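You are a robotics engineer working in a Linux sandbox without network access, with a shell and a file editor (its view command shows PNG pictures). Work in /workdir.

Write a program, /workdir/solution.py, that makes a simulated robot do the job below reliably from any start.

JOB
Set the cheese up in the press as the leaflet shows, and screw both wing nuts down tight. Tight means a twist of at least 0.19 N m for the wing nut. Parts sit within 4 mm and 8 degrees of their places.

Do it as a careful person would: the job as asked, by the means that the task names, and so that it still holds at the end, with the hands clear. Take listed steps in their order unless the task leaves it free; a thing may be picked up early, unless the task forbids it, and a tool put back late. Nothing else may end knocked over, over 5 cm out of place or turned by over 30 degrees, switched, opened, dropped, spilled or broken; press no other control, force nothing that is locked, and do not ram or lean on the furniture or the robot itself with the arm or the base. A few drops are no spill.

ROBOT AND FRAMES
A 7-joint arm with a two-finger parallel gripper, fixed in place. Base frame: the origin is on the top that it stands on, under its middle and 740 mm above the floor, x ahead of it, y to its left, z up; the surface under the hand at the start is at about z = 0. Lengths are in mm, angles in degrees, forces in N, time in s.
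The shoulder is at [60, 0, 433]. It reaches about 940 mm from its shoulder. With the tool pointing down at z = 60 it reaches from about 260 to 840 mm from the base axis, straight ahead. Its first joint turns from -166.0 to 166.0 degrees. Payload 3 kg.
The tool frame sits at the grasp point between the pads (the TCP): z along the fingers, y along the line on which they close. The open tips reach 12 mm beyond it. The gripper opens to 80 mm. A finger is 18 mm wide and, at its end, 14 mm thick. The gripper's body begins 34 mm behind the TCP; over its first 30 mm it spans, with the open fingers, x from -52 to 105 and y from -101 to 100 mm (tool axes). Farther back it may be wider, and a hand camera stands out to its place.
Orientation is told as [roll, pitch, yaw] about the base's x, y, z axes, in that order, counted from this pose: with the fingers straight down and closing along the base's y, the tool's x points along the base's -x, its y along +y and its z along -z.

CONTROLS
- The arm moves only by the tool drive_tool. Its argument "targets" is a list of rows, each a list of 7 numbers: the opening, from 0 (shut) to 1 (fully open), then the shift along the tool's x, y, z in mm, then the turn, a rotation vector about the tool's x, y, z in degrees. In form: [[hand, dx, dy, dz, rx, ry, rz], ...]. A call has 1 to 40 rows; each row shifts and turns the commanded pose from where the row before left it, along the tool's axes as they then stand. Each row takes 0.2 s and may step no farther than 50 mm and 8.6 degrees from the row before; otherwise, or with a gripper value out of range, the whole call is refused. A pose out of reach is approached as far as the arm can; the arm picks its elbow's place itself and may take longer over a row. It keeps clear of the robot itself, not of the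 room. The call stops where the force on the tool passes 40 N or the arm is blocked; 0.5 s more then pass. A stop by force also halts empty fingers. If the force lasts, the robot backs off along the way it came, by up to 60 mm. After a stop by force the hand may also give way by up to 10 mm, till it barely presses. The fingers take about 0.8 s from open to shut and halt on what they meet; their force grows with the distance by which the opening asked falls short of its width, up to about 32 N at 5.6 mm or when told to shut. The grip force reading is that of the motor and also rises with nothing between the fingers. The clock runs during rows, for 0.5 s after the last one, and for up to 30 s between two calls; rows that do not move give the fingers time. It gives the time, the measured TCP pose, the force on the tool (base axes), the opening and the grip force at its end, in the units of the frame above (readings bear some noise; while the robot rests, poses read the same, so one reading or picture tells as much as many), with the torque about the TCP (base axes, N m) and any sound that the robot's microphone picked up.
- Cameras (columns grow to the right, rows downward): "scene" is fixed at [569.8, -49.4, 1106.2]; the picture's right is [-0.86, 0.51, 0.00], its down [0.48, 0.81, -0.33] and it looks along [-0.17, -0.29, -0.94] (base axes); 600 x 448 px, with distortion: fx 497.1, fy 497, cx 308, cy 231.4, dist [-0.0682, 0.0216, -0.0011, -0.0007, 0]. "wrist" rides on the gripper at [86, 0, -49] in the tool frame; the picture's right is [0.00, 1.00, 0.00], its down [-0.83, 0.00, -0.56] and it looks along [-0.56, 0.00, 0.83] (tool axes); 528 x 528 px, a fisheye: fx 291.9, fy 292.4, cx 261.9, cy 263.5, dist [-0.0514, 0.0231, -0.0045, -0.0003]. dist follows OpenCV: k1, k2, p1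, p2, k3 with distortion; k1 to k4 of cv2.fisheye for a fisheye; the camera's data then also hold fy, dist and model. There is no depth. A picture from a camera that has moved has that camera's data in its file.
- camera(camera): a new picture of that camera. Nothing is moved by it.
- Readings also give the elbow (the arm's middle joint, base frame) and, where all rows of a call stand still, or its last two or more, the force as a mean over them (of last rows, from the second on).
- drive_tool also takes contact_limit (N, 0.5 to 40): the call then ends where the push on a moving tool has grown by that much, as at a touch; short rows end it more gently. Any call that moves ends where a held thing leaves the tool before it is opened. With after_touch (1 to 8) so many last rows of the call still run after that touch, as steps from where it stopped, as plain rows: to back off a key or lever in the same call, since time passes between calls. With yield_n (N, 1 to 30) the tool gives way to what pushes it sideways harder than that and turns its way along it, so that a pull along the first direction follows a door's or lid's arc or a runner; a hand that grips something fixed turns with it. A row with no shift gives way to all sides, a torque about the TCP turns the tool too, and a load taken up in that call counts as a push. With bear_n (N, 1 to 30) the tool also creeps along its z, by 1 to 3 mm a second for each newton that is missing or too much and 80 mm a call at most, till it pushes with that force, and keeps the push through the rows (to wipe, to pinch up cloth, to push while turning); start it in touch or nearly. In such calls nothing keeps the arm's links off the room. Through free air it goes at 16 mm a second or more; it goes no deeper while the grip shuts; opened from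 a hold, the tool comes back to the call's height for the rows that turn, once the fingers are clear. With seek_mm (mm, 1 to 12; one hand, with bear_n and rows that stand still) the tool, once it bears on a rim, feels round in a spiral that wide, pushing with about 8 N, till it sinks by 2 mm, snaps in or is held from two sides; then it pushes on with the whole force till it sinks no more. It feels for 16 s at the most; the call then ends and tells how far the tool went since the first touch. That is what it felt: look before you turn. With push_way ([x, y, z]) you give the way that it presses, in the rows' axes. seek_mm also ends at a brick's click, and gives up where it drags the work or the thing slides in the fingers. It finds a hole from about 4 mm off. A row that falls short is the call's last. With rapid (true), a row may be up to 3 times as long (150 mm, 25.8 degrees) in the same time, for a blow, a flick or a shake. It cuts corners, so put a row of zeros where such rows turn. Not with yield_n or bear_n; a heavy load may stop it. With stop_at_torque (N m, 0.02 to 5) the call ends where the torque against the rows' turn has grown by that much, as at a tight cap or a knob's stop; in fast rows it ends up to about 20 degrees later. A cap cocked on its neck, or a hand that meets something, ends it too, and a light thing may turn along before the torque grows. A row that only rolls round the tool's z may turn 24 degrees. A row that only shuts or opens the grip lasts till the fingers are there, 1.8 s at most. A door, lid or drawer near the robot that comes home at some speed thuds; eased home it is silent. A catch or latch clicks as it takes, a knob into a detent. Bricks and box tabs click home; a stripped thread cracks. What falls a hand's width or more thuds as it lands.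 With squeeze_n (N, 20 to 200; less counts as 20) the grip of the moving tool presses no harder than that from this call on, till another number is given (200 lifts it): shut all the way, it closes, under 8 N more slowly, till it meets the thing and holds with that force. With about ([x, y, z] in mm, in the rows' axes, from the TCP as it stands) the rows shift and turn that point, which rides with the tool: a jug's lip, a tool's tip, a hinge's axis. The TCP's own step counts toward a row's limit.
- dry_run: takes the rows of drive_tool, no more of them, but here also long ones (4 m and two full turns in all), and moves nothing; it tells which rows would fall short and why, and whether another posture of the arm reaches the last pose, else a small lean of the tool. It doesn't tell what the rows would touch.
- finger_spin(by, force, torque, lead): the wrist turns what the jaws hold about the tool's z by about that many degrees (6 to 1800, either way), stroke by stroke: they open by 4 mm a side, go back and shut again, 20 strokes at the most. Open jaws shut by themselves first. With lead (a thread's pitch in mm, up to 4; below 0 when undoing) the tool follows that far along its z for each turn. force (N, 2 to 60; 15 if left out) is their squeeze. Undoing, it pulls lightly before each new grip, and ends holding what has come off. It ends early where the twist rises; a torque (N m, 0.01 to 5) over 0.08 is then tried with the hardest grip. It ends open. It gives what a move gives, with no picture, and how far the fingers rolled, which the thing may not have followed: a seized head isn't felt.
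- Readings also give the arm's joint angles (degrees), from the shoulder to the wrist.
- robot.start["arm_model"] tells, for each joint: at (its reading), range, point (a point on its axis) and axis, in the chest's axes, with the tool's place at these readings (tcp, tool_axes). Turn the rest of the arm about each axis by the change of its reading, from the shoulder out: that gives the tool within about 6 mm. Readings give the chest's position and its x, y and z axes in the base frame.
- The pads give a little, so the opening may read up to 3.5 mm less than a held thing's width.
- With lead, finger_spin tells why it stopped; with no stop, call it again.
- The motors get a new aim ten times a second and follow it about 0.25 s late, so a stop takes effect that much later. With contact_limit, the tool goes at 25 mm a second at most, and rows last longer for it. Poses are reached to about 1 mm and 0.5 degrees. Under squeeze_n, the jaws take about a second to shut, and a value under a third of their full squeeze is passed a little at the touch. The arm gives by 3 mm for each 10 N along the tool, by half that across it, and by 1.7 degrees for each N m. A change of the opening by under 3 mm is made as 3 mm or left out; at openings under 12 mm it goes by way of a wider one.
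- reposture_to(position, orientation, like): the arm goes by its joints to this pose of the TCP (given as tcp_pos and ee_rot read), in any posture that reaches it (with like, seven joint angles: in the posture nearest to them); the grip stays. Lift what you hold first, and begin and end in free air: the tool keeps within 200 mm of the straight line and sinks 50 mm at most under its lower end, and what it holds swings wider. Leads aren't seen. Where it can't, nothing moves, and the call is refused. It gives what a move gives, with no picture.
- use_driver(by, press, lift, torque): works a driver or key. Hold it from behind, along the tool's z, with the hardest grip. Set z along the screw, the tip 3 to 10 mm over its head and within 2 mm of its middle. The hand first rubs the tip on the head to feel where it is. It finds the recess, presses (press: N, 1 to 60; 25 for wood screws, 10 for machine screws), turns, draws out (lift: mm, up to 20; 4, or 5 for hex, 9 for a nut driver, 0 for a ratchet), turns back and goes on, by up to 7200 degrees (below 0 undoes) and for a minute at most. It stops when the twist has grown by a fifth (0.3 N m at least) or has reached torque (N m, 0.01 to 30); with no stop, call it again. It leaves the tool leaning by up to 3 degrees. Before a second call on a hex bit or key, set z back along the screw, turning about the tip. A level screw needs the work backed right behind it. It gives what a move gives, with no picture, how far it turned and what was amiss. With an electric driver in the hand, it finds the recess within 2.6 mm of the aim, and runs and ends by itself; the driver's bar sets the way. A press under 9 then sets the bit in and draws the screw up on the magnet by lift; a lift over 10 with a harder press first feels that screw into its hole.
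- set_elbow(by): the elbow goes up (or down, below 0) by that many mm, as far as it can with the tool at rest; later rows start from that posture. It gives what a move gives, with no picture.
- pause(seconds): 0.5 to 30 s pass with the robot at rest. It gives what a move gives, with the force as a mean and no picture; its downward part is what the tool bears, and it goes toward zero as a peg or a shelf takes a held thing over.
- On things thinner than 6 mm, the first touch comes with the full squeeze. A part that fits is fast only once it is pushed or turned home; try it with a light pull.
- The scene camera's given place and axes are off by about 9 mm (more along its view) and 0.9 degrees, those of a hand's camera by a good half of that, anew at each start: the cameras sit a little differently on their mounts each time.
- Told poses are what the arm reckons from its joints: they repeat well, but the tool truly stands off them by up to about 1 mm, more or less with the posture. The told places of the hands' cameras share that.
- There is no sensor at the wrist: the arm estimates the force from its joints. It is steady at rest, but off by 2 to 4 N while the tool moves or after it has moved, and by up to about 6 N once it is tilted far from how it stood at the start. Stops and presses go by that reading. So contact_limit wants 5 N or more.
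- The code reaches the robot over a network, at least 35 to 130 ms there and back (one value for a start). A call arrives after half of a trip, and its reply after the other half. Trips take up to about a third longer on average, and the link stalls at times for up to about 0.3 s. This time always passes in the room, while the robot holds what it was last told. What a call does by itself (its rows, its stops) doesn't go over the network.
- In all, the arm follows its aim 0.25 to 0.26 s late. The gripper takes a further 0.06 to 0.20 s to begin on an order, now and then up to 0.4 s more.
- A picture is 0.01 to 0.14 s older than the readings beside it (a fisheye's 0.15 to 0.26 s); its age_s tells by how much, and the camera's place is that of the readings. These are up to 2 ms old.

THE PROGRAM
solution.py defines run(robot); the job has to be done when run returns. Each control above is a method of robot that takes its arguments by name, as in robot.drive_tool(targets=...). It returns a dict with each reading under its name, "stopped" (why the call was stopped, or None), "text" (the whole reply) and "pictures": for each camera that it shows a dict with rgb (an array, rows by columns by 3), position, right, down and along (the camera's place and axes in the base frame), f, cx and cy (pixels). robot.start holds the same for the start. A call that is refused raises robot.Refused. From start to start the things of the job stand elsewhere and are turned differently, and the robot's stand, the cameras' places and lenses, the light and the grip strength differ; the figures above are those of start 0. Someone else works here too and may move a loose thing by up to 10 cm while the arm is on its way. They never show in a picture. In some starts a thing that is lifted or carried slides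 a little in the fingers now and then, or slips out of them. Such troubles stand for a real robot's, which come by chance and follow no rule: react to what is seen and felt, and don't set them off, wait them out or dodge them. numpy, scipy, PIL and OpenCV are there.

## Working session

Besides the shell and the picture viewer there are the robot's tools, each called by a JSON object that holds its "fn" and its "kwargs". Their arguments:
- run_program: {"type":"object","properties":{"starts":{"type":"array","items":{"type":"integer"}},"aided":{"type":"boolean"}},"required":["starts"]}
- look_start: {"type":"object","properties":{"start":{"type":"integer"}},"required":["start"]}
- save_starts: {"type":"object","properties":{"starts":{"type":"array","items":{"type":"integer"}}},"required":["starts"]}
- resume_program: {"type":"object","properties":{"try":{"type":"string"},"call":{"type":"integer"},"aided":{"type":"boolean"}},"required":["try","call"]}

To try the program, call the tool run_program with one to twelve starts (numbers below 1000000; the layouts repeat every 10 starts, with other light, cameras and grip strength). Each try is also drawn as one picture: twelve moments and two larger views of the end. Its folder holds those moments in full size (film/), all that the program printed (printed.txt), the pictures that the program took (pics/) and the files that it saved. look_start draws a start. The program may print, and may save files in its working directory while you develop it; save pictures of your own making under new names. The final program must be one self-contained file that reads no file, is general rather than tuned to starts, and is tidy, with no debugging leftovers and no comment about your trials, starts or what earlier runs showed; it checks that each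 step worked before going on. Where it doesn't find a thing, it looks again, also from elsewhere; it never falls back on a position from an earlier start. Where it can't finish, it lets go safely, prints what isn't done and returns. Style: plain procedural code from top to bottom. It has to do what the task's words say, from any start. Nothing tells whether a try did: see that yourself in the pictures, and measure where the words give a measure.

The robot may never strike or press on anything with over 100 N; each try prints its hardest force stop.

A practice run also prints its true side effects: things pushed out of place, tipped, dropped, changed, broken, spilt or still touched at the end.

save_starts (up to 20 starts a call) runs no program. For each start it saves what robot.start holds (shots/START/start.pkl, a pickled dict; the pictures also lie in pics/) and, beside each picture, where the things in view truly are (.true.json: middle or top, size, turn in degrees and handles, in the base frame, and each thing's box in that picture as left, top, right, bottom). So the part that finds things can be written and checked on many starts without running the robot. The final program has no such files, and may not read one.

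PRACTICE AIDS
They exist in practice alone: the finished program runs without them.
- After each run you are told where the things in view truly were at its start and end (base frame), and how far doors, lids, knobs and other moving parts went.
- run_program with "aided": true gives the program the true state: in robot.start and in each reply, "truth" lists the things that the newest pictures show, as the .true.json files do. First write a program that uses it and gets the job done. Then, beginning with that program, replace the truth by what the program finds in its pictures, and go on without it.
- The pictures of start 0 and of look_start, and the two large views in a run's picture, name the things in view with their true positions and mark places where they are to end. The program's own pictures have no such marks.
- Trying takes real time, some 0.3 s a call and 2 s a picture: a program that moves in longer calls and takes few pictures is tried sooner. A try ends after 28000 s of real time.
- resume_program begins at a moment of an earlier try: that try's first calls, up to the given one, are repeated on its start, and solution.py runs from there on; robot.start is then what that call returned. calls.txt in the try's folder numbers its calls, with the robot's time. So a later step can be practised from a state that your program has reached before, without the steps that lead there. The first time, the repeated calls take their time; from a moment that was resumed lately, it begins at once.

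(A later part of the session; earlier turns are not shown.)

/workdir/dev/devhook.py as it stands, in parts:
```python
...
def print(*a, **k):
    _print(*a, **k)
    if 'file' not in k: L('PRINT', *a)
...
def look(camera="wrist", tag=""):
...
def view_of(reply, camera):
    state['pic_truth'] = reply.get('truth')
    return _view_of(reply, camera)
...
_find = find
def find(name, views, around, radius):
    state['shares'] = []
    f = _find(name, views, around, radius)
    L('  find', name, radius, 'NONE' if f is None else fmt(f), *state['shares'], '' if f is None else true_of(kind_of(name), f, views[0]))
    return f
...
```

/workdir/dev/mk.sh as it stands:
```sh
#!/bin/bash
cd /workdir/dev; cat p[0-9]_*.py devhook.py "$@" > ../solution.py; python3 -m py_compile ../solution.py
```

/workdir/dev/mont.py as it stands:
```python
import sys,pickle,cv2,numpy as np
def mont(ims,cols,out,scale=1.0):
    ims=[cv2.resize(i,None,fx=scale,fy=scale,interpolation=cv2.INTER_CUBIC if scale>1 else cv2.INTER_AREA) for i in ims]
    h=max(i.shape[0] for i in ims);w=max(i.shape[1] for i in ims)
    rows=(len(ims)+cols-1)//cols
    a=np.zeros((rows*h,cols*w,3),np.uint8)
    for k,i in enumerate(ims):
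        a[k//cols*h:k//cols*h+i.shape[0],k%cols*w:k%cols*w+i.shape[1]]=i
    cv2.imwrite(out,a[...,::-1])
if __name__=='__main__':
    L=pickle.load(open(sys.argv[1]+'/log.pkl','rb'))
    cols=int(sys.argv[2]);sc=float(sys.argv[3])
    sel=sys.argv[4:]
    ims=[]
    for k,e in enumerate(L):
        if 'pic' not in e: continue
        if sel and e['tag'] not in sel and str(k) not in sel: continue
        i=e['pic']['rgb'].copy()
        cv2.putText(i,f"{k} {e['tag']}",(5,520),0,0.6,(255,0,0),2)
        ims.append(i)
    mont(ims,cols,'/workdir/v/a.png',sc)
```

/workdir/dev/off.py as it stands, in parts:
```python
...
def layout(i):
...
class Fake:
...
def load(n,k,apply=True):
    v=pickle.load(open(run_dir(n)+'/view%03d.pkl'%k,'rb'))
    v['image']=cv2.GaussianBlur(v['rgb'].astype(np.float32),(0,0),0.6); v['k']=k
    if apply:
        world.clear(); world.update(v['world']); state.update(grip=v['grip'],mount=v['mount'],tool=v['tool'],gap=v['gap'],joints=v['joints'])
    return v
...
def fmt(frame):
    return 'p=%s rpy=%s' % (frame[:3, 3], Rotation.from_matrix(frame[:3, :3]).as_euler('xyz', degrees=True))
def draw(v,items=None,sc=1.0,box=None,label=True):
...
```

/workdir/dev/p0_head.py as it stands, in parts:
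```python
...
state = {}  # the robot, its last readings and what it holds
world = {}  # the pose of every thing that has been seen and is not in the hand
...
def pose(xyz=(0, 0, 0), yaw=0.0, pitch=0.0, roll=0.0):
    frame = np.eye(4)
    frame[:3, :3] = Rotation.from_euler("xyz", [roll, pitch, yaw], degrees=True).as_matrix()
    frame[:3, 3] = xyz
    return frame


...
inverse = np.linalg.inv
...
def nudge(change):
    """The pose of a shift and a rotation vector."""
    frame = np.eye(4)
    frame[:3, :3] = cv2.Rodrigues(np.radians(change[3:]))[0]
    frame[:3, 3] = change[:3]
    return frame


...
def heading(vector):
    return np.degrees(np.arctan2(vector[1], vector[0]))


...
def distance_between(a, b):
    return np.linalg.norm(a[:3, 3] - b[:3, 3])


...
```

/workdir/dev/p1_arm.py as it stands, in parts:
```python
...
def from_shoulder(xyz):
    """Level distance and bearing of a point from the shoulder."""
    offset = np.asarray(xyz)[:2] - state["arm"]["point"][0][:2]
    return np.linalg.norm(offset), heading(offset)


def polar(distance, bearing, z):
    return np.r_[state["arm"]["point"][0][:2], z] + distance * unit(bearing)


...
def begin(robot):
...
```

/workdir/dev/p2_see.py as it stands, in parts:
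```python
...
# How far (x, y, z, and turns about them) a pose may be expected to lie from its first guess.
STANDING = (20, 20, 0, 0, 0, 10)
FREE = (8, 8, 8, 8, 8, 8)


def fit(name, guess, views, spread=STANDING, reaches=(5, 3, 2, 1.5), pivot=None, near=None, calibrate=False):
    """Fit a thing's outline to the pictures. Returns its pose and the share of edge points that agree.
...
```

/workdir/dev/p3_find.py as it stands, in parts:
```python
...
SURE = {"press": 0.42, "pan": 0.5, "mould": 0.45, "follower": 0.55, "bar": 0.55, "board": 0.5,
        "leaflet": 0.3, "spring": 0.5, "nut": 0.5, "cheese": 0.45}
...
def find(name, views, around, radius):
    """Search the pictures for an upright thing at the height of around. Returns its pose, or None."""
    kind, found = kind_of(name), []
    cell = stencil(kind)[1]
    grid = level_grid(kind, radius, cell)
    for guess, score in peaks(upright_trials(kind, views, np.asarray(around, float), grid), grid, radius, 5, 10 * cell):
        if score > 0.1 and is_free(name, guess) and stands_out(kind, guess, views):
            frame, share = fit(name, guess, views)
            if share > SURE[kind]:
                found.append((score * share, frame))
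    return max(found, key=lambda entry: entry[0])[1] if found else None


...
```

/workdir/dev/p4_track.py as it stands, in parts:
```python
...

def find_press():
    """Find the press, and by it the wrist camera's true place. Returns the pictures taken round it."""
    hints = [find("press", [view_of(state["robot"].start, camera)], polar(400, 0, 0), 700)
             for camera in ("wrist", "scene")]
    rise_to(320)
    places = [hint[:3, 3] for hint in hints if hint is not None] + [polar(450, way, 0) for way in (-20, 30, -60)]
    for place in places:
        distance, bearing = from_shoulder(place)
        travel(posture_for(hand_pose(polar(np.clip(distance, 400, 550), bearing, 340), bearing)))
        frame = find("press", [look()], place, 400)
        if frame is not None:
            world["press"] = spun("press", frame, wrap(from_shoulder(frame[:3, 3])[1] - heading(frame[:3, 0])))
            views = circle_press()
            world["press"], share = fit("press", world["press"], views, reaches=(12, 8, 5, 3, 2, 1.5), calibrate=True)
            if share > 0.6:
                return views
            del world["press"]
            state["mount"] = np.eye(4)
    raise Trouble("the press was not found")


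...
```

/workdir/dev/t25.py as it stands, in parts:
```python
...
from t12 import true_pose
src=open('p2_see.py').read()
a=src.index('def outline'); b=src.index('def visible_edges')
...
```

View /workdir/v/a.png

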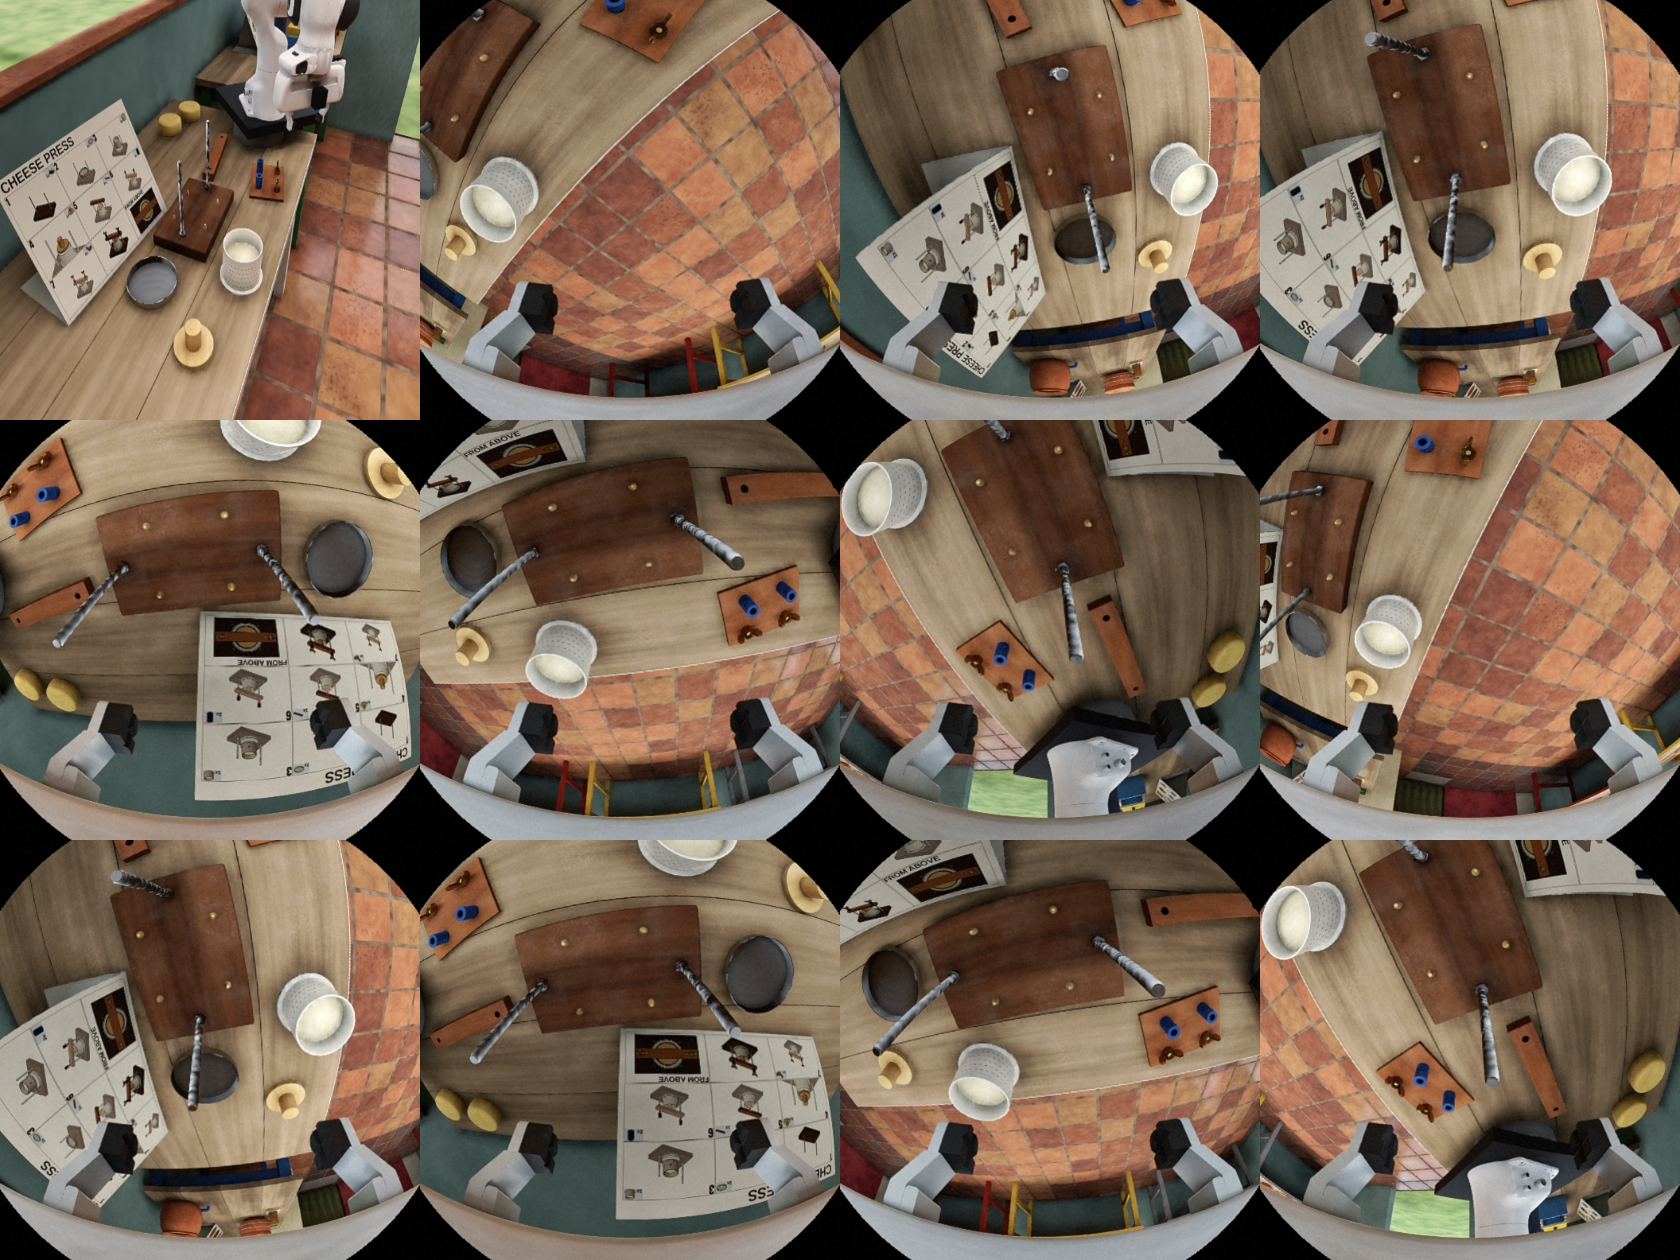

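```bash
cd /workdir/dev; cat ../runs/033_start101/pics/009_wrist.json; echo; cat > pic.py <<'E'
from off import *
WR=np.eye(4); WR[:3,0]=[0,1,0]; WR[:3,1]=[-0.83,0,-0.56]; WR[:3,2]=[-0.56,0,0.83]; WR[:3,3]=[86,0,-49]
def pic(path,gap=80):
    j=json.load(open(path[:-4]+'.json')); j['rgb']=cv2.imread(path)[...,::-1].copy()
    told=np.eye(4); told[:3]=np.array([j['right'],j['down'],j['along'],j['position']],float).T
    state['tool']=told@inverse(WR); state['gap']=gap
    v=view_of({'pictures':{'wrist':j}},'wrist'); v['k']=0; v['tag']=path[-13:-10]
    return v
def pics(d): return sorted(glob.glob(d+'/pics/*_wrist.png'))
E
cat > t42.py <<'E'
from pic import *
for d in sorted(glob.glob('/workdir/runs/033_*'))+sorted(glob.glob('/workdir/runs/027_*')):
    P=pics(d); begin(Fake(0))
    v0=pic(P[1]); V=[pic(p) for p in P[2:6]]
    f=find('press',[v0],polar(450,from_shoulder(v0['tool'][:3,3])[1],0),400)
    if f is None: print(d,'none'); continue
    world['press']=f
    g,s=fit('press',f,V,reaches=(12,8,5,3,2,1.5),calibrate=True)
    m=state['mount']; world['press']=g
    g2,s2=fit('press',g,V,reaches=(12,8,5,3,2,1.5),calibrate=True)
    print(d[-12:],fmt(g),'%.2f'%s,'first',f[:2,3],'mount',fmt(m),'| again %.2f'%s2,g2[:2,3],fmt(state['mount']))
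    if '101' in d:
        state['mount']=m
        mont([draw(v,{'press':g},1.5) for v in V],2,'/workdir/v/a.png')
E
python3 t42.py
```

```text
{"position": [349.2, -327.5, 368.9], "right": [0.8102, 0.5862, -0.0003], "down": [0.4842, -0.6689, 0.564], "along": [0.3305, -0.4571, -0.8258], "f": 291.9, "cx": 261.9, "cy": 263.5, "fy": 292.4, "dist": [-0.0514, 0.0231, -0.0045, -0.0003], "model": "fisheye", "age_s": 0.218}
033_start100 p=[ 350.68 -433.39    0.  ] rpy=[  0.     0.   138.07] 0.91 first [ 353.19 -436.94] mount p=[-0.68 -3.19 -1.87] rpy=[0.13 0.12 0.  ] | again 0.91 [ 350.69 -433.39] p=[-0.69 -3.21 -1.88] rpy=[0.13 0.13 0.  ]
033_start101 p=[ 351.69 -413.61    0.  ] rpy=[  0.     0.   136.52] 0.53 first [ 355.72 -404.85] mount p=[ 4.39 -4.43  6.16] rpy=[-0.92 -2.34  0.02] | again 0.86 [ 352.03 -414.07] p=[-6.33  0.47  5.74] rpy=[-0.18 -0.48  0.  ]
033_start102 p=[547.3  -69.62   0.  ] rpy=[  0.     0.   170.23] 0.83 first [547.9  -68.82] mount p=[ 1.68 -2.06 -4.45] rpy=[-0.37 -0.58  0.  ] | again 0.83 [547.3  -69.63] p=[ 1.69 -2.07 -4.44] rpy=[-0.37 -0.58  0.  ]
033_start103 p=[ 431.69 -332.85    0.  ] rpy=[  0.     0.   130.43] 0.84 first [ 436.34 -323.72] mount p=[-3.42 -2.06  4.78] rpy=[-0.38 -0.54  0.  ] | again 0.83 [ 431.71 -332.86] p=[-3.49 -2.07  4.78] rpy=[-0.39 -0.53  0.  ]
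033_start104 p=[ 346.31 -440.35    0.  ] rpy=[  0.     0.   125.84] 0.88 first [ 346.77 -439.31] mount p=[0.73 1.7  1.93] rpy=[ 0.18 -0.38 -0.  ] | again 0.88 [ 346.3  -440.35] p=[0.72 1.7  1.92] rpy=[ 0.18 -0.38 -0.  ]
033_start105 p=[ 563.69 -152.37    0.  ] rpy=[0.   0.   2.11] 0.86 first [ 564.54 -151.39] mount p=[-1.57 -1.55 -0.86] rpy=[-0.23  0.06 -0.  ] | again 0.86 [ 563.69 -152.36] p=[-1.57 -1.53 -0.86] rpy=[-0.23  0.06 -0.  ]
033_start106 p=[ 546.07 -128.13    0.  ] rpy=[0.   0.   5.42] 0.86 first [ 540.82 -130.51] mount p=[ 3.74 -1.52 -0.62] rpy=[-0.87 -0.08  0.  ] | again 0.86 [ 546.07 -128.14] p=[ 3.74 -1.53 -0.62] rpy=[-0.88 -0.08  0.  ]
/033_start95 p=[ 563.55 -152.18    0.  ] rpy=[0.   0.   1.56] 0.80 first [ 562.07 -158.02] mount p=[ 6.7  -3.42  2.57] rpy=[-0.2  -0.37  0.  ] | again 0.80 [ 563.56 -152.18] p=[ 6.69 -3.44  2.58] rpy=[-0.2  -0.36  0.  ]
/033_start96 p=[ 546.67 -127.6     0.  ] rpy=[0.   0.   5.45] 0.84 first [ 545.59 -130.03] mount p=[ 1.69  2.4  -6.19] rpy=[-0.39  0.13 -0.  ] | again 0.84 [ 546.67 -127.6 ] p=[ 1.69  2.41 -6.19] rpy=[-0.39  0.13 -0.  ]
/033_start97 p=[542.05 -77.26   0.  ] rpy=[0.   0.   2.06] 0.82 first [541.18 -76.06] mount p=[-1.55  5.83 -5.85] rpy=[-0.07  0.25 -0.  ] | again 0.82 [542.04 -77.27] p=[-1.53  5.82 -5.85] rpy=[-0.07  0.24 -0.  ]
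/workdir/runs/033_start98 none
/workdir/runs/033_start99 none
/027_start83 p=[ 432.12 -331.82    0.  ] rpy=[  0.     0.   131.11] 0.85 first [ 432.  -325.2] mount p=[-2.33 -0.97  2.16] rpy=[-0.69 -0.1   0.  ] | again 0.85 [ 432.12 -331.82] p=[-2.32 -0.99  2.16] rpy=[-0.7 -0.1  0. ]
/027_start84 p=[ 347.26 -439.33    0.  ] rpy=[  0.    0.  126.4] 0.86 first [ 353.39 -442.75] mount p=[-3.89 -1.81 -7.55] rpy=[0.08 0.13 0.  ] | again 0.85 [ 347.27 -439.33] p=[-3.89 -1.8  -7.55] rpy=[0.09 0.13 0.  ]
/027_start85 p=[ 564.26 -152.81    0.  ] rpy=[0.   0.   2.55] 0.89 first [ 569.66 -153.23] mount p=[ 0.17 -4.2  -3.12] rpy=[-0.02 -0.25  0.  ] | again 0.88 [ 564.25 -152.81] p=[ 0.16 -4.19 -3.12] rpy=[-0.02 -0.25  0.  ]
/027_start86 p=[ 546.33 -127.56    0.  ] rpy=[0.   0.   5.11] 0.75 first [ 542.16 -127.08] mount p=[1.78 0.55 4.94] rpy=[-0.03 -0.43  0.  ] | again 0.75 [ 546.33 -127.56] p=[1.79 0.54 4.95] rpy=[-0.03 -0.44  0.  ]
/027_start87 p=[541.29 -78.16   0.  ] rpy=[0.   0.   1.77] 0.81 first [544.58 -76.14] mount p=[ -1.07   4.34 -10.36] rpy=[-0.03 -0.22  0.  ] | again 0.81 [541.29 -78.16] p=[ -1.09   4.36 -10.37] rpy=[-0.03 -0.21  0.  ]
/027_start88 p=[566.98  48.96   0.  ] rpy=[  0.     0.   177.72] 0.87 first [567.55  53.34] mount p=[-2.94 -0.2  -6.4 ] rpy=[-0.51 -0.14  0.  ] | again 0.87 [566.98  48.96] p=[-2.94 -0.2  -6.4 ] rpy=[-0.51 -0.14  0.  ]
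/027_start89 p=[540.64 -59.39   0.  ] rpy=[0.   0.   1.73] 0.86 first [539.37 -50.75] mount p=[-5.64  0.43  2.45] rpy=[-0.06 -0.64  0.  ] | again 0.86 [540.64 -59.4 ] p=[-5.62  0.43  2.45] rpy=[-0.06 -0.64  0.  ]
/027_start90 p=[ 349.81 -434.61    0.  ] rpy=[  0.     0.   137.54] 0.90 first [ 348.1  -433.26] mount p=[ 2.36  2.11 -2.53] rpy=[-0.39 -0.4   0.  ] | again 0.89 [ 349.81 -434.61] p=[ 2.36  2.1  -2.53] rpy=[-0.39 -0.4   0.  ]
/027_start91 p=[ 352.5  -415.02    0.  ] rpy=[  0.     0.   137.06] 0.85 first [ 348.05 -406.67] mount p=[-4.65  5.7   7.37] rpy=[-0.08  0.66 -0.  ] | again 0.85 [ 352.5  -415.03] p=[-4.65  5.69  7.37] rpy=[-0.08  0.66 -0.  ]
/027_start92 p=[546.57 -69.12   0.  ] rpy=[  0.    0.  170.6] 0.84 first [546.69 -72.65] mount p=[ 1.4  -5.05  4.88] rpy=[-0.22  0.57 -0.  ] | again 0.84 [546.57 -69.11] p=[ 1.41 -5.04  4.89] rpy=[-0.22  0.57 -0.  ]
/027_start93 p=[ 430.52 -333.42    0.  ] rpy=[  0.   0. 131.] 0.82 first [ 431.77 -338.76] mount p=[ 2.24 -1.97 -5.61] rpy=[0.12 0.12 0.  ] | again 0.81 [ 430.51 -333.42] p=[ 2.24 -2.   -5.6 ] rpy=[0.11 0.11 0.  ]
/027_start94 p=[ 346.52 -440.68    0.  ] rpy=[  0.     0.   126.57] 0.84 first [ 337.52 -437.19] mount p=[3.21 1.2  1.64] rpy=[-0.73  0.38 -0.  ] | again 0.83 [ 346.52 -440.68] p=[3.19 1.2  1.62] rpy=[-0.73  0.39 -0.  ]
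```

View /workdir/v/a.png

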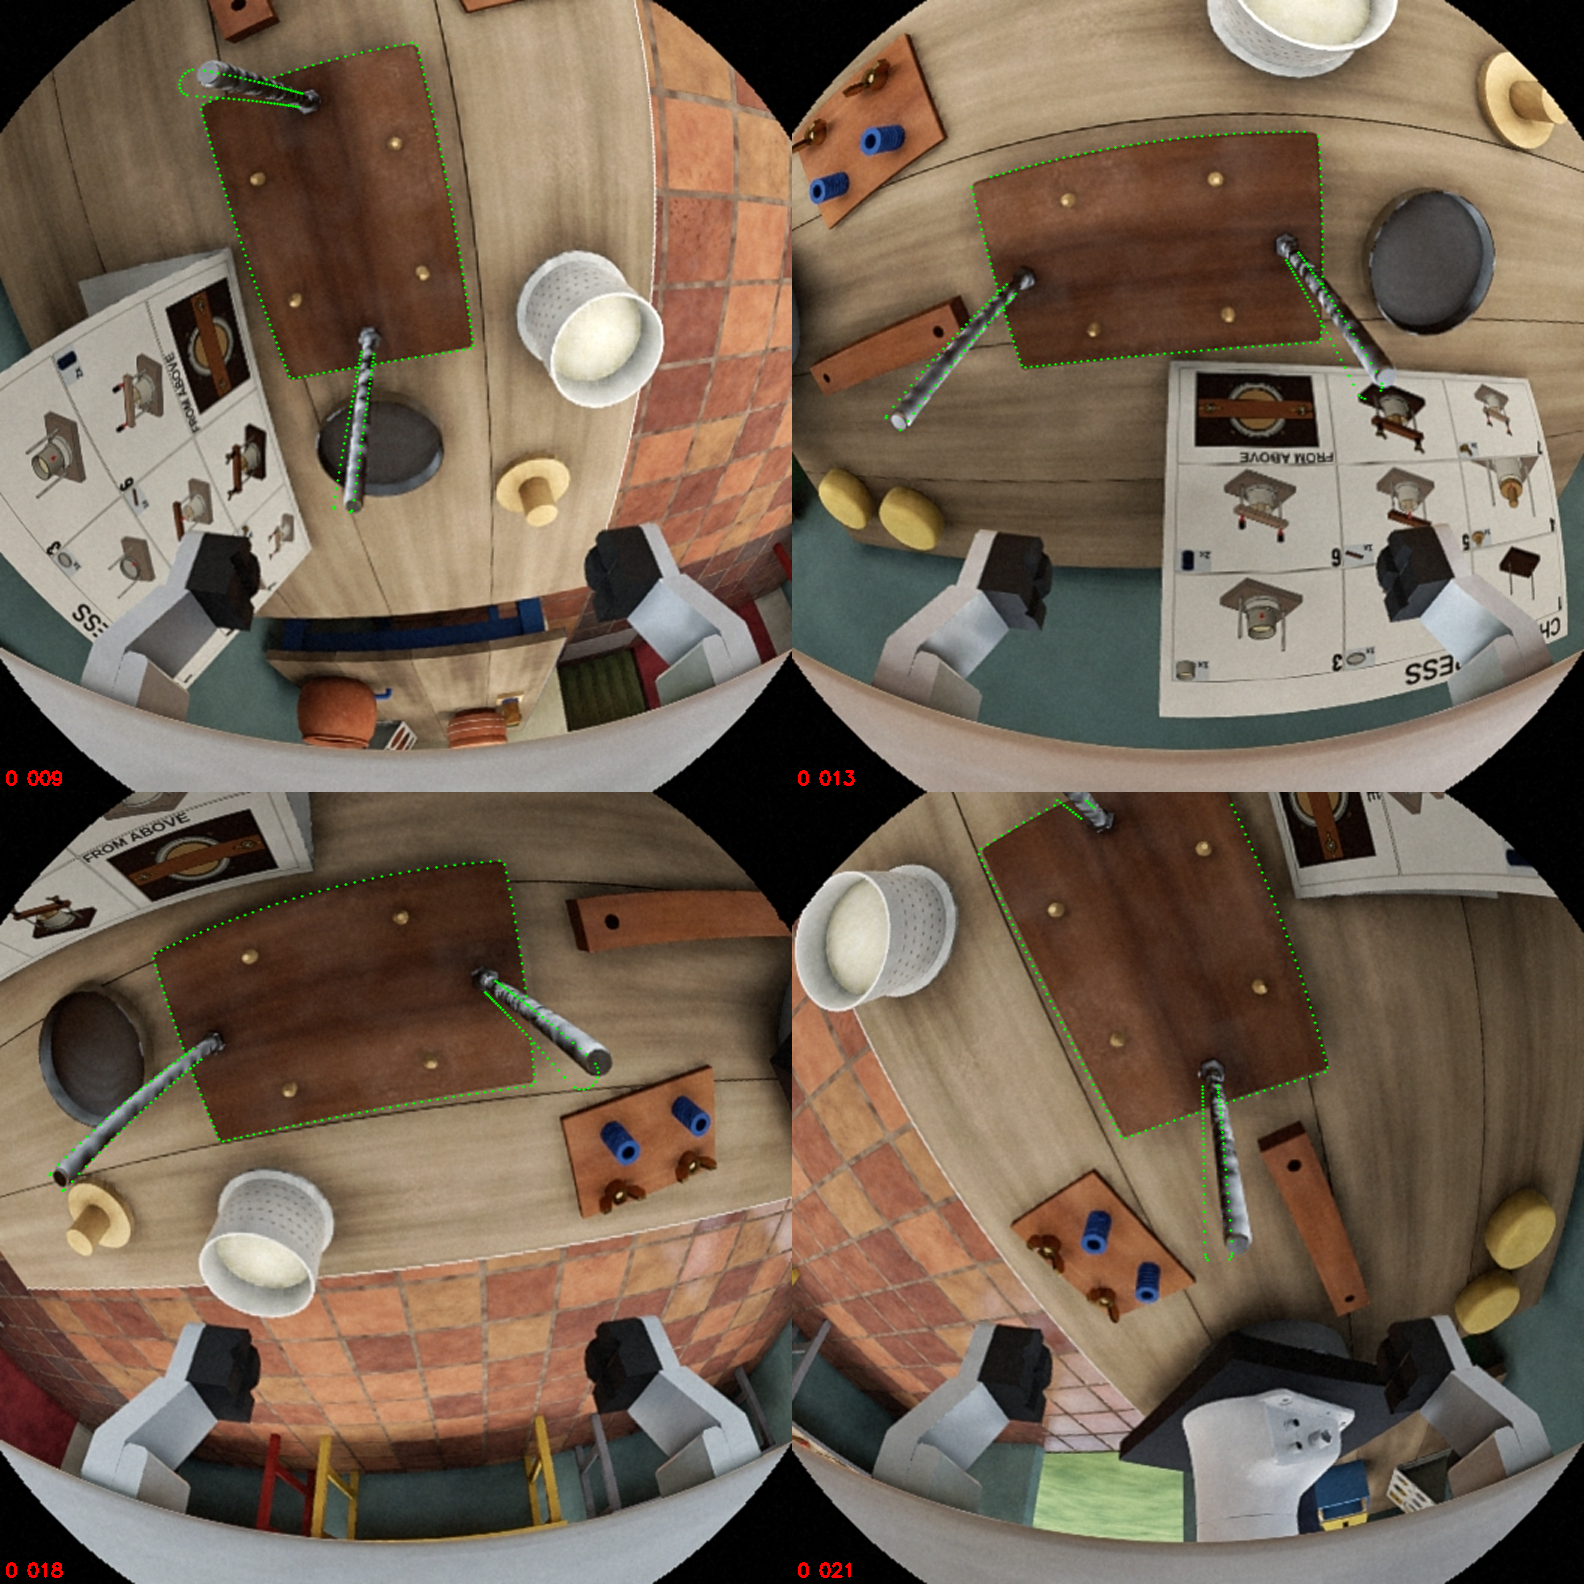

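```bash
cd /workdir/dev; python3 - <<'E'
s=open('p4_track.py').read()
s=s.replace('''def find_press():
''','''def calibrate_camera(views):
    """Fit the press's pose and the wrist camera's true place together, from several guesses. True if they fit well."""
    fits = []
    for x, y in ((0, 0), (-7, 0), (7, 0), (0, -7), (0, 7)):
        frame, state["mount"] = world["press"], pose((x, y, 0))
        for _ in range(2):
            frame, share = fit("press", frame, views, reaches=(12, 8, 5, 3, 2, 1.5), calibrate=True)
        fits.append((share, frame, state["mount"]))
    share, world["press"], state["mount"] = max(fits, key=lambda entry: entry[0])
    return share > 0.6


def find_press():
''')
s=s.replace('''            world["press"], share = fit("press", world["press"], views, reaches=(12, 8, 5, 3, 2, 1.5), calibrate=True)
            if share > 0.6:
''','''            if calibrate_camera(views):
''')
open('p4_track.py','w').write(s)
E
cat > t43.py <<'E'
from pic import *
rng=np.random.default_rng(int(sys.argv[1]))
ds=sorted(glob.glob('/workdir/runs/033_*'))+sorted(glob.glob('/workdir/runs/027_*'))
for d in ds[int(sys.argv[1])::2]:
    P=pics(d); begin(Fake(0))
    for k in range(1,5):
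        v0=pic(P[k]); f=find('press',[v0],polar(450,from_shoulder(v0['tool'][:3,3])[1],0),400)
        if f is not None: break
    V=[pic(p) for p in P[k+1:k+5]]
    world['press']=f; t=time.time(); ok=calibrate_camera(V); t=time.time()-t
    g,m=world['press'],state['mount']; s=fit('press',g,V,reaches=(1.5,))[1]
    out=[]
    for trial in range(4):
        e=nudge(rng.normal(0,(5,5,6,.6,.6,0)))
        told=[v['told'] for v in V+[v0]]
        for v in V+[v0]: v['told']=v['told']@m@inverse(e)
        world.pop('press',None); state['mount']=np.eye(4)
        f=find('press',[v0],g[:3,3],300)
        if f is None: out.append('NOFIND')
        else:
            world['press']=f; s1=fit('press',f,V,reaches=(12,8,5,3,2,1.5),calibrate=True)[1]
            ok2=calibrate_camera(V); out.append('%.2f/%s %.1f'%(s1,ok2,distance_between(state['mount'],e)))
        for v,x in zip(V+[v0],told): v['told']=x
    print(d[-12:],k,ok,'%.2f %.1fs'%(s,t),m[:3,3],'|',*out,flush=True)
E
(timeout 570 python3 t43.py 0 > /tmp/a.txt 2>&1 &  timeout 570 python3 t43.py 1 > /tmp/b.txt 2>&1; wait); cat /tmp/a.txt /tmp/b.txt
```

```text
033_start100 1 True 0.91 5.6s [-0.69 -3.21 -1.88] | 0.90/True 0.0 0.91/True 0.0 0.36/True 0.0 0.91/True 0.0
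033_start102 1 True 0.84 4.9s [ 1.69 -2.07 -4.44] | 0.83/True 0.0 0.84/True 0.0 0.83/True 0.0 0.43/True 0.0
033_start104 1 True 0.89 4.8s [0.73 1.69 1.93] | 0.43/True 0.0 0.88/True 0.0 0.89/True 0.0 0.45/True 0.0
033_start106 1 True 0.86 5.9s [ 3.74 -1.52 -0.62] | NOFIND 0.87/True 0.0 0.86/True 0.0 0.86/True 0.0
/033_start96 1 True 0.84 8.0s [ 1.69  2.4  -6.18] | 0.85/True 0.0 0.85/True 0.0 0.85/True 0.0 NOFIND
/033_start98 2 True 0.77 6.0s [ 2.04 -3.3  11.53] | 0.76/True 0.0 0.76/True 0.0 0.76/True 0.0 0.48/True 0.0
/027_start83 1 True 0.85 7.5s [-2.33 -0.98  2.16] | 0.85/True 0.0 0.85/True 0.0 0.85/True 0.0 0.85/True 0.0
/027_start85 1 True 0.89 4.7s [ 0.17 -4.2  -3.12] | 0.88/True 0.0 0.89/True 0.0 0.89/True 0.0 0.48/True 0.0
/027_start87 1 True 0.82 4.8s [ -1.08   4.36 -10.36] | 0.81/True 0.0 0.82/True 0.0 0.81/True 0.0 0.81/True 0.0
/027_start89 1 True 0.86 9.4s [-5.63  0.42  2.46] | 0.86/True 0.0 0.85/True 0.0 0.86/True 0.0 0.29/False 16.9
/027_start91 1 True 0.85 5.2s [-4.65  5.69  7.37] | 0.85/True 0.0 NOFIND 0.85/True 0.0 0.43/True 0.0
/027_start93 1 True 0.82 4.0s [ 2.24 -1.98 -5.62] | 0.82/True 0.0 0.46/True 0.0 0.82/True 0.0 NOFIND
033_start101 1 True 0.86 6.6s [-6.35  0.47  5.74] | 0.86/True 0.0 0.86/True 0.0 0.86/True 0.0 0.86/True 0.0
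033_start103 1 True 0.83 7.9s [-3.49 -2.07  4.78] | 0.45/True 0.0 0.52/True 0.1 NOFIND NOFIND
033_start105 1 True 0.85 4.5s [-1.57 -1.53 -0.86] | 0.86/True 0.0 0.85/True 0.0 NOFIND NOFIND
/033_start95 1 True 0.80 7.3s [ 6.71 -3.43  2.57] | 0.80/True 0.0 0.80/True 0.0 0.80/True 0.0 0.80/True 0.0
/033_start97 1 True 0.83 7.2s [-1.61  5.83 -5.86] | 0.82/True 0.1 0.82/True 0.0 0.82/True 0.0 0.82/True 0.1
/033_start99 2 True 0.80 5.3s [ 0.42  0.9  -9.78] | 0.26/False 26.0 0.80/True 0.0 0.81/True 0.0 0.81/True 0.0
/027_start84 1 True 0.85 8.0s [-3.9  -1.81 -7.55] | 0.85/True 0.0 0.86/True 0.0 0.85/True 0.0 0.85/True 0.0
/027_start86 1 True 0.75 4.9s [1.79 0.55 4.96] | 0.75/True 0.0 0.75/True 0.0 0.43/True 0.3 0.75/True 0.0
/027_start88 1 True 0.88 5.1s [-2.94 -0.2  -6.4 ] | 0.87/True 0.0 NOFIND 0.88/True 0.0 0.88/True 0.0
/027_start90 1 True 0.89 5.1s [ 2.35  2.11 -2.54] | 0.90/True 0.0 0.90/True 0.0 0.89/True 0.0 0.89/True 0.0
/027_start92 1 True 0.84 6.3s [ 1.41 -5.04  4.89] | 0.84/True 0.0 0.84/True 0.0 0.84/True 0.0 0.84/True 0.0
/027_start94 1 True 0.83 6.7s [3.19 1.19 1.62] | 0.83/True 0.0 0.44/True 0.0 0.83/True 0.0 0.83/True 0.0
```

```bash
cd /workdir/dev; python3 - <<'E'
s=open('p3_find.py').read()
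s=s.replace('def find(name, views, around, radius):','def find(name, views, around, radius, spread=STANDING):')
s=s.replace('''            frame, share = fit(name, guess, views)
            if share > SURE[kind]:
                found.append((score * share, frame))
''','''            frame, share = fit(name, guess, views, spread)
            if share > SURE[kind]:
                found.append((score * share, pose((*frame[:2, 3], around[2]), heading(frame[:3, 0]))))
''')
open('p3_find.py','w').write(s)
s=open('p2_see.py').read()
s=s.replace('''STANDING = (20, 20, 0, 0, 0, 10)
''','''STANDING = (20, 20, 0, 0, 0, 10)
UNCALIBRATED = (20, 20, 10, 1.5, 1.5, 10)
''')
open('p2_see.py','w').write(s)
s=open('p4_track.py').read()
s=s.replace('polar(400, 0, 0), 700)','polar(400, 0, 0), 700, UNCALIBRATED)').replace('[look()], place, 400)','[look()], place, 400, UNCALIBRATED)')
open('p4_track.py','w').write(s)
s=open('devhook.py').read()
s=s.replace('''def find(name, views, around, radius):
    state['shares'] = []
    f = _find(name, views, around, radius)''','''def find(name, views, around, radius, *a):
    state['shares'] = []
    f = _find(name, views, around, radius, *a)''')
open('devhook.py','w').write(s)
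E
sed -i 's/,0),400)/,0),400,UNCALIBRATED)/; s/g\[:3,3\],300)/g[:3,3],300,UNCALIBRATED)/' t43.py
sed -i "s/world\['press'\]=f; s1=fit('press',f,V,reaches=(12,8,5,3,2,1.5),calibrate=True)\[1\]/world['press']=f; s1=distance_between(f,g)/; s/'%.2f\/%s %.1f'/'%.0f\/%s %.1f'/" t43.py
(timeout 570 python3 t43.py 0 > /tmp/a.txt 2>&1 &  timeout 570 python3 t43.py 1 > /tmp/b.txt 2>&1; wait); cat /tmp/a.txt /tmp/b.txt
```

```text
033_start100 1 True 0.91 5.9s [-0.68 -3.21 -1.88] | 2/True 0.0 12/True 0.0 14/True 0.0 2/True 0.0
033_start102 1 True 0.84 5.0s [ 1.66 -2.07 -4.45] | 3/True 0.0 5/True 0.0 9/True 0.0 14/True 0.0
033_start104 1 True 0.89 5.3s [0.73 1.69 1.93] | 14/True 0.0 11/True 0.0 3/True 0.0 18/True 0.0
033_start106 1 True 0.87 5.1s [ 3.74 -1.52 -0.62] | 10/True 0.0 12/True 0.0 9/True 0.0 8/True 0.0
/033_start96 1 True 0.84 4.1s [ 1.7   2.4  -6.18] | 2/True 0.0 6/True 0.0 12/True 0.0 7/True 0.0
/033_start98 1 True 0.78 5.1s [ 2.29 -3.14 11.91] | 11/True 0.0 11/True 0.1 8/True 0.0 11/True 0.1
/027_start83 1 True 0.85 9.0s [-2.33 -0.99  2.16] | 4/True 0.0 4/True 0.0 10/True 0.0 6/True 0.0
/027_start85 1 True 0.89 7.1s [ 0.17 -4.2  -3.12] | 14/True 0.0 11/True 0.0 3/True 0.0 13/True 0.0
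/027_start87 1 True 0.82 7.3s [ -1.08   4.36 -10.37] | 8/True 0.0 9/True 0.0 5/True 0.0 5/True 0.0
/027_start89 1 True 0.86 9.2s [-5.62  0.43  2.46] | 18/True 0.0 4/True 0.0 3/True 0.0 19/False 14.9
/027_start91 1 True 0.85 6.1s [-4.65  5.71  7.37] | 14/True 0.0 14/True 0.0 6/True 0.0 12/True 0.0
/027_start93 1 True 0.82 5.8s [ 2.24 -1.98 -5.62] | 6/True 0.0 13/True 0.0 13/True 0.0 13/True 0.0
033_start101 1 True 0.86 6.6s [-6.35  0.48  5.74] | 12/True 0.0 4/True 0.0 5/True 0.0 2/True 0.0
033_start103 1 True 0.84 5.9s [-3.49 -2.08  4.79] | 16/True 0.0 19/True 0.0 9/True 0.0 5/True 0.0
033_start105 1 True 0.86 4.4s [-1.57 -1.55 -0.85] | 10/True 0.0 1/True 0.0 3/True 0.0 8/True 0.0
/033_start95 1 True 0.80 7.9s [ 6.71 -3.44  2.58] | 5/True 0.0 6/True 0.0 7/True 0.0 9/True 0.0
/033_start97 1 True 0.83 4.8s [-1.6   5.84 -5.86] | 7/True 0.1 7/True 0.1 9/True 0.0 6/True 0.1
/033_start99 2 True 0.80 5.2s [ 0.43  0.9  -9.78] | 27/False 17.2 7/True 0.0 5/True 0.0 14/True 0.0
/027_start84 1 True 0.85 8.5s [-3.9  -1.82 -7.56] | 6/True 0.0 3/True 0.0 6/True 0.0 5/True 0.0
/027_start86 1 True 0.75 7.3s [1.8  0.53 4.96] | 3/True 0.0 9/True 0.0 15/True 0.1 7/True 0.0
/027_start88 1 True 0.88 7.6s [-2.95 -0.2  -6.4 ] | 10/True 0.0 6/True 0.0 14/True 0.0 2/True 0.0
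/027_start90 1 True 0.89 6.4s [ 2.36  2.1  -2.53] | 4/True 0.0 6/True 0.0 8/True 0.0 7/True 0.0
/027_start92 1 True 0.84 4.6s [ 1.42 -5.03  4.89] | 10/True 0.0 9/True 0.0 2/True 0.0 8/True 0.0
/027_start94 1 True 0.83 4.7s [3.16 1.2  1.62] | 6/True 0.0 20/True 0.1 12/True 0.0 2/True 0.0
```

```bash
cd /workdir/dev; cat > t44.py <<'E'
from pic import *
ds=[d for r in ('023','024','025','027','033') for d in sorted(glob.glob(f'/workdir/runs/{r}_*'))]
for d in ds[int(sys.argv[1])::2]:
    i=int(d.split('start')[1]); begin(Fake(i%10)); T=layout(i)['press']; out=[]
    for c in ('wrist','scene'):
        p=d+f'/pics/000_{c}.png'
        if c=='wrist': v=pic(p)
        else:
            j=json.load(open(p[:-4]+'.json')); j['rgb']=cv2.imread(p)[...,::-1].copy(); j.setdefault('model','pinhole'); v=view_of({'pictures':{'scene':j}},'scene')
        for sp in (STANDING,UNCALIBRATED):
            f=find('press',[v],polar(400,0,0),700,sp); out.append('  -' if f is None else '%3.0f'%distance_between(f,T))
        out.append('|')
    print(i,*out,end='   ',flush=True)
print()
E
(timeout 570 python3 t44.py 0 > /tmp/a.txt 2>&1 &  timeout 570 python3 t44.py 1 > /tmp/b.txt 2>&1; wait); cat /tmp/a.txt /tmp/b.txt | sed 's/|   /|\n/g' | sort -n | paste - - -; python3 - <<'E'
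from mont import mont
import glob,cv2
fs=sorted(glob.glob('/workdir/runs/033_start99/pics/*.png'))[:4]
mont([cv2.resize(cv2.imread(f)[...,::-1],(400,400)) for f in fs],4,'/workdir/v/a.png')
E
```

```text
		-   - |
1   5 |	2   4 |	3   3 |
3   8 |	3   9 |	4   2 |
5   3 |	5   4 |	6   1 |
7   8 |	8   8 |	8 745 |
9   4 |	53   -   - |  27  23 |	54   8   8 |  26  26 |
55   1   1 |  21  23 |	56   4   2 |  17  22 |	57   9   9 |  24  26 |
58   5   4 | 526 521 |	59   6   6 |	60   6   8 |  14  17 |
61   3   3 |	62   -   2 |  16  23 |	63   -   - |
64   4   2 |  31  20 |	65   5   6 |	66   4   4 |
67   4   6 |  27  28 |	68   1   6 |  24  24 |	69   2   3 |  23  23 |
70   5   4 |  17  15 |	71   -   - |  14  14 |	72   9  11 |  10   6 |
73   5   2 |  29  30 |	74   4   5 |  23  19 |	75   3   5 |  26  26 |
76   6   3 |  18  16 |	77   7   5 |	78   4   4 |  27  25 |
79  11   8 |  14  19 |	80   4   4 |  36  33 |	81  10   9 |  18  20 |
82   3   3 |  10   7 |	83   5   5 |  11  10 |	84   9   8 |  36  27 |
85   8   8 |	86   5   4 |	87   6   3 |  27  25 |
88   2   5 |  23  22 |	89   5   5 |  20  20 |	90   3   3 |
91   8   9 |  21  21 |	92   -   4 |  21  23 |	93   6   6 |  14  17 |
94  10  10 |	95  11  10 |	96  11   5 |  16  18 |
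97   2   1 |  13  13 |	98  14   8 |  14  28 |	99   -   5 | 618 618 |
100   5   5 |	101   -   - |  33  22 |	102   3   4 |  17  17 |
103   6   5 |  16  16 |	104   1   0 |	105   1   1 |  16  19 |
106   6   4 |		
```

View /workdir/v/a.png

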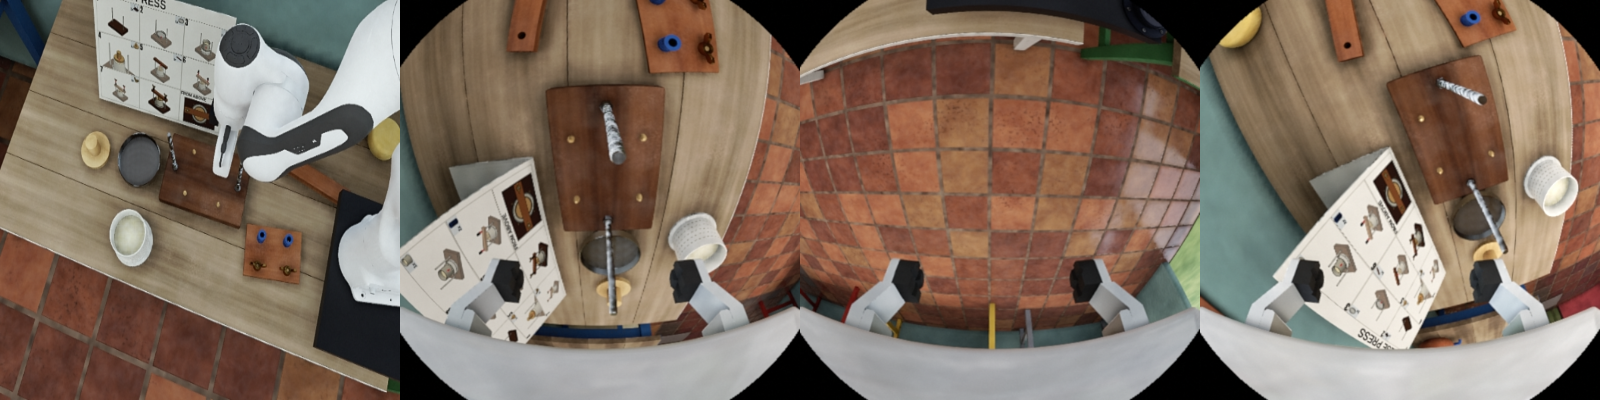

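```bash
cd /workdir/dev; cat > t45.py <<'E'
import glob,re,collections,numpy as np
S=collections.defaultdict(list)
for d in sorted(glob.glob('/workdir/runs/02[5679]_start*')):
    for l in open(d+'/log.txt'):
        m=re.match(r'\s*([\d.]+)\s+fit(?:_near)? (\w+) (\w+).*?rpy=\[[^\]]*\] (\d\.\d\d) change',l)
        if m and m.group(2)!='sight_nut': S[m.group(2)+' '+m.group(3)].append((float(m.group(4)),d[-3:].strip('t')+'@'+m.group(1)))
        m=re.match(r'\s*([\d.]+)\s+(find|find_fallen) (\w+)(?: \d)? (\d+) (NONE|p=\[[^\]]*\] rpy=\[[^\]]*\])(.*)',l)
        if m:
            sh=[float(x) for x in m.group(6).split()] or [0]
            S[f'{m.group(2)} {m.group(3)} {m.group(4)}'].append((max(sh) if m.group(5)!='NONE' else -max(sh),d[-3:].strip('t')+'@'+m.group(1)))
        m=re.match(r'\s*([\d.]+)\s+sight_nut nut \d ([\d.]+) p=.*rpy=\[[^\]]*\](.*)',l)
        if m: S['sight_nut'].append((max(float(x) for x in m.group(3).split()),d[-3:].strip('t')+'@'+m.group(1)))
for k in sorted(S):
    v=sorted(S[k]); print('%-28s n=%3d med %.2f'%(k,len(v),v[len(v)//2][0]),*['%.2f(%s)'%x for x in v[:4]])
E
python3 t45.py; cat > t46.py <<'E'
from pic import *
for p in ['033_start99/pics/'+pics('/workdir/runs/033_start99')[1].split('/')[-1]]+['033_start101/pics/0%d_wrist.png'%k for k in (26,51,58)]+['023_start58/pics/'+pics('/workdir/runs/023_start58')[1].split('/')[-1]]:
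    begin(Fake(0)); v=pic('/workdir/runs/'+p); r,b=from_shoulder(v['tool'][:3,3])
    f=find('press',[v],polar(450,b,0),400,UNCALIBRATED); print(p,round(b),None if f is None else fmt(f))
E
python3 t46.py
```

```text
033_start99/pics/007_wrist.png 92 None
033_start101/pics/026_wrist.png -20 p=[ 352.96 -406.01    0.  ] rpy=[  0.     0.   137.92]
033_start101/pics/051_wrist.png 30 None
033_start101/pics/058_wrist.png -60 p=[ 356.58 -404.01    0.  ] rpy=[  0.     0.   137.72]
023_start58/pics/005_wrist.png 6 p=[568.01  54.51   0.  ] rpy=[  0.     0.   177.22]Traceback (most recent call last):
  File "/workdir/dev/t45.py", line 12, in <module>
    if m: S['sight_nut'].append((max(float(x) for x in m.group(3).split()),d[-3:].strip('t')+'@'+m.group(1)))
                                 ~~~^^^^^^^^^^^^^^^^^^^^^^^^^^^^^^^^^^^^^^
ValueError: max() iterable argument is empty
```

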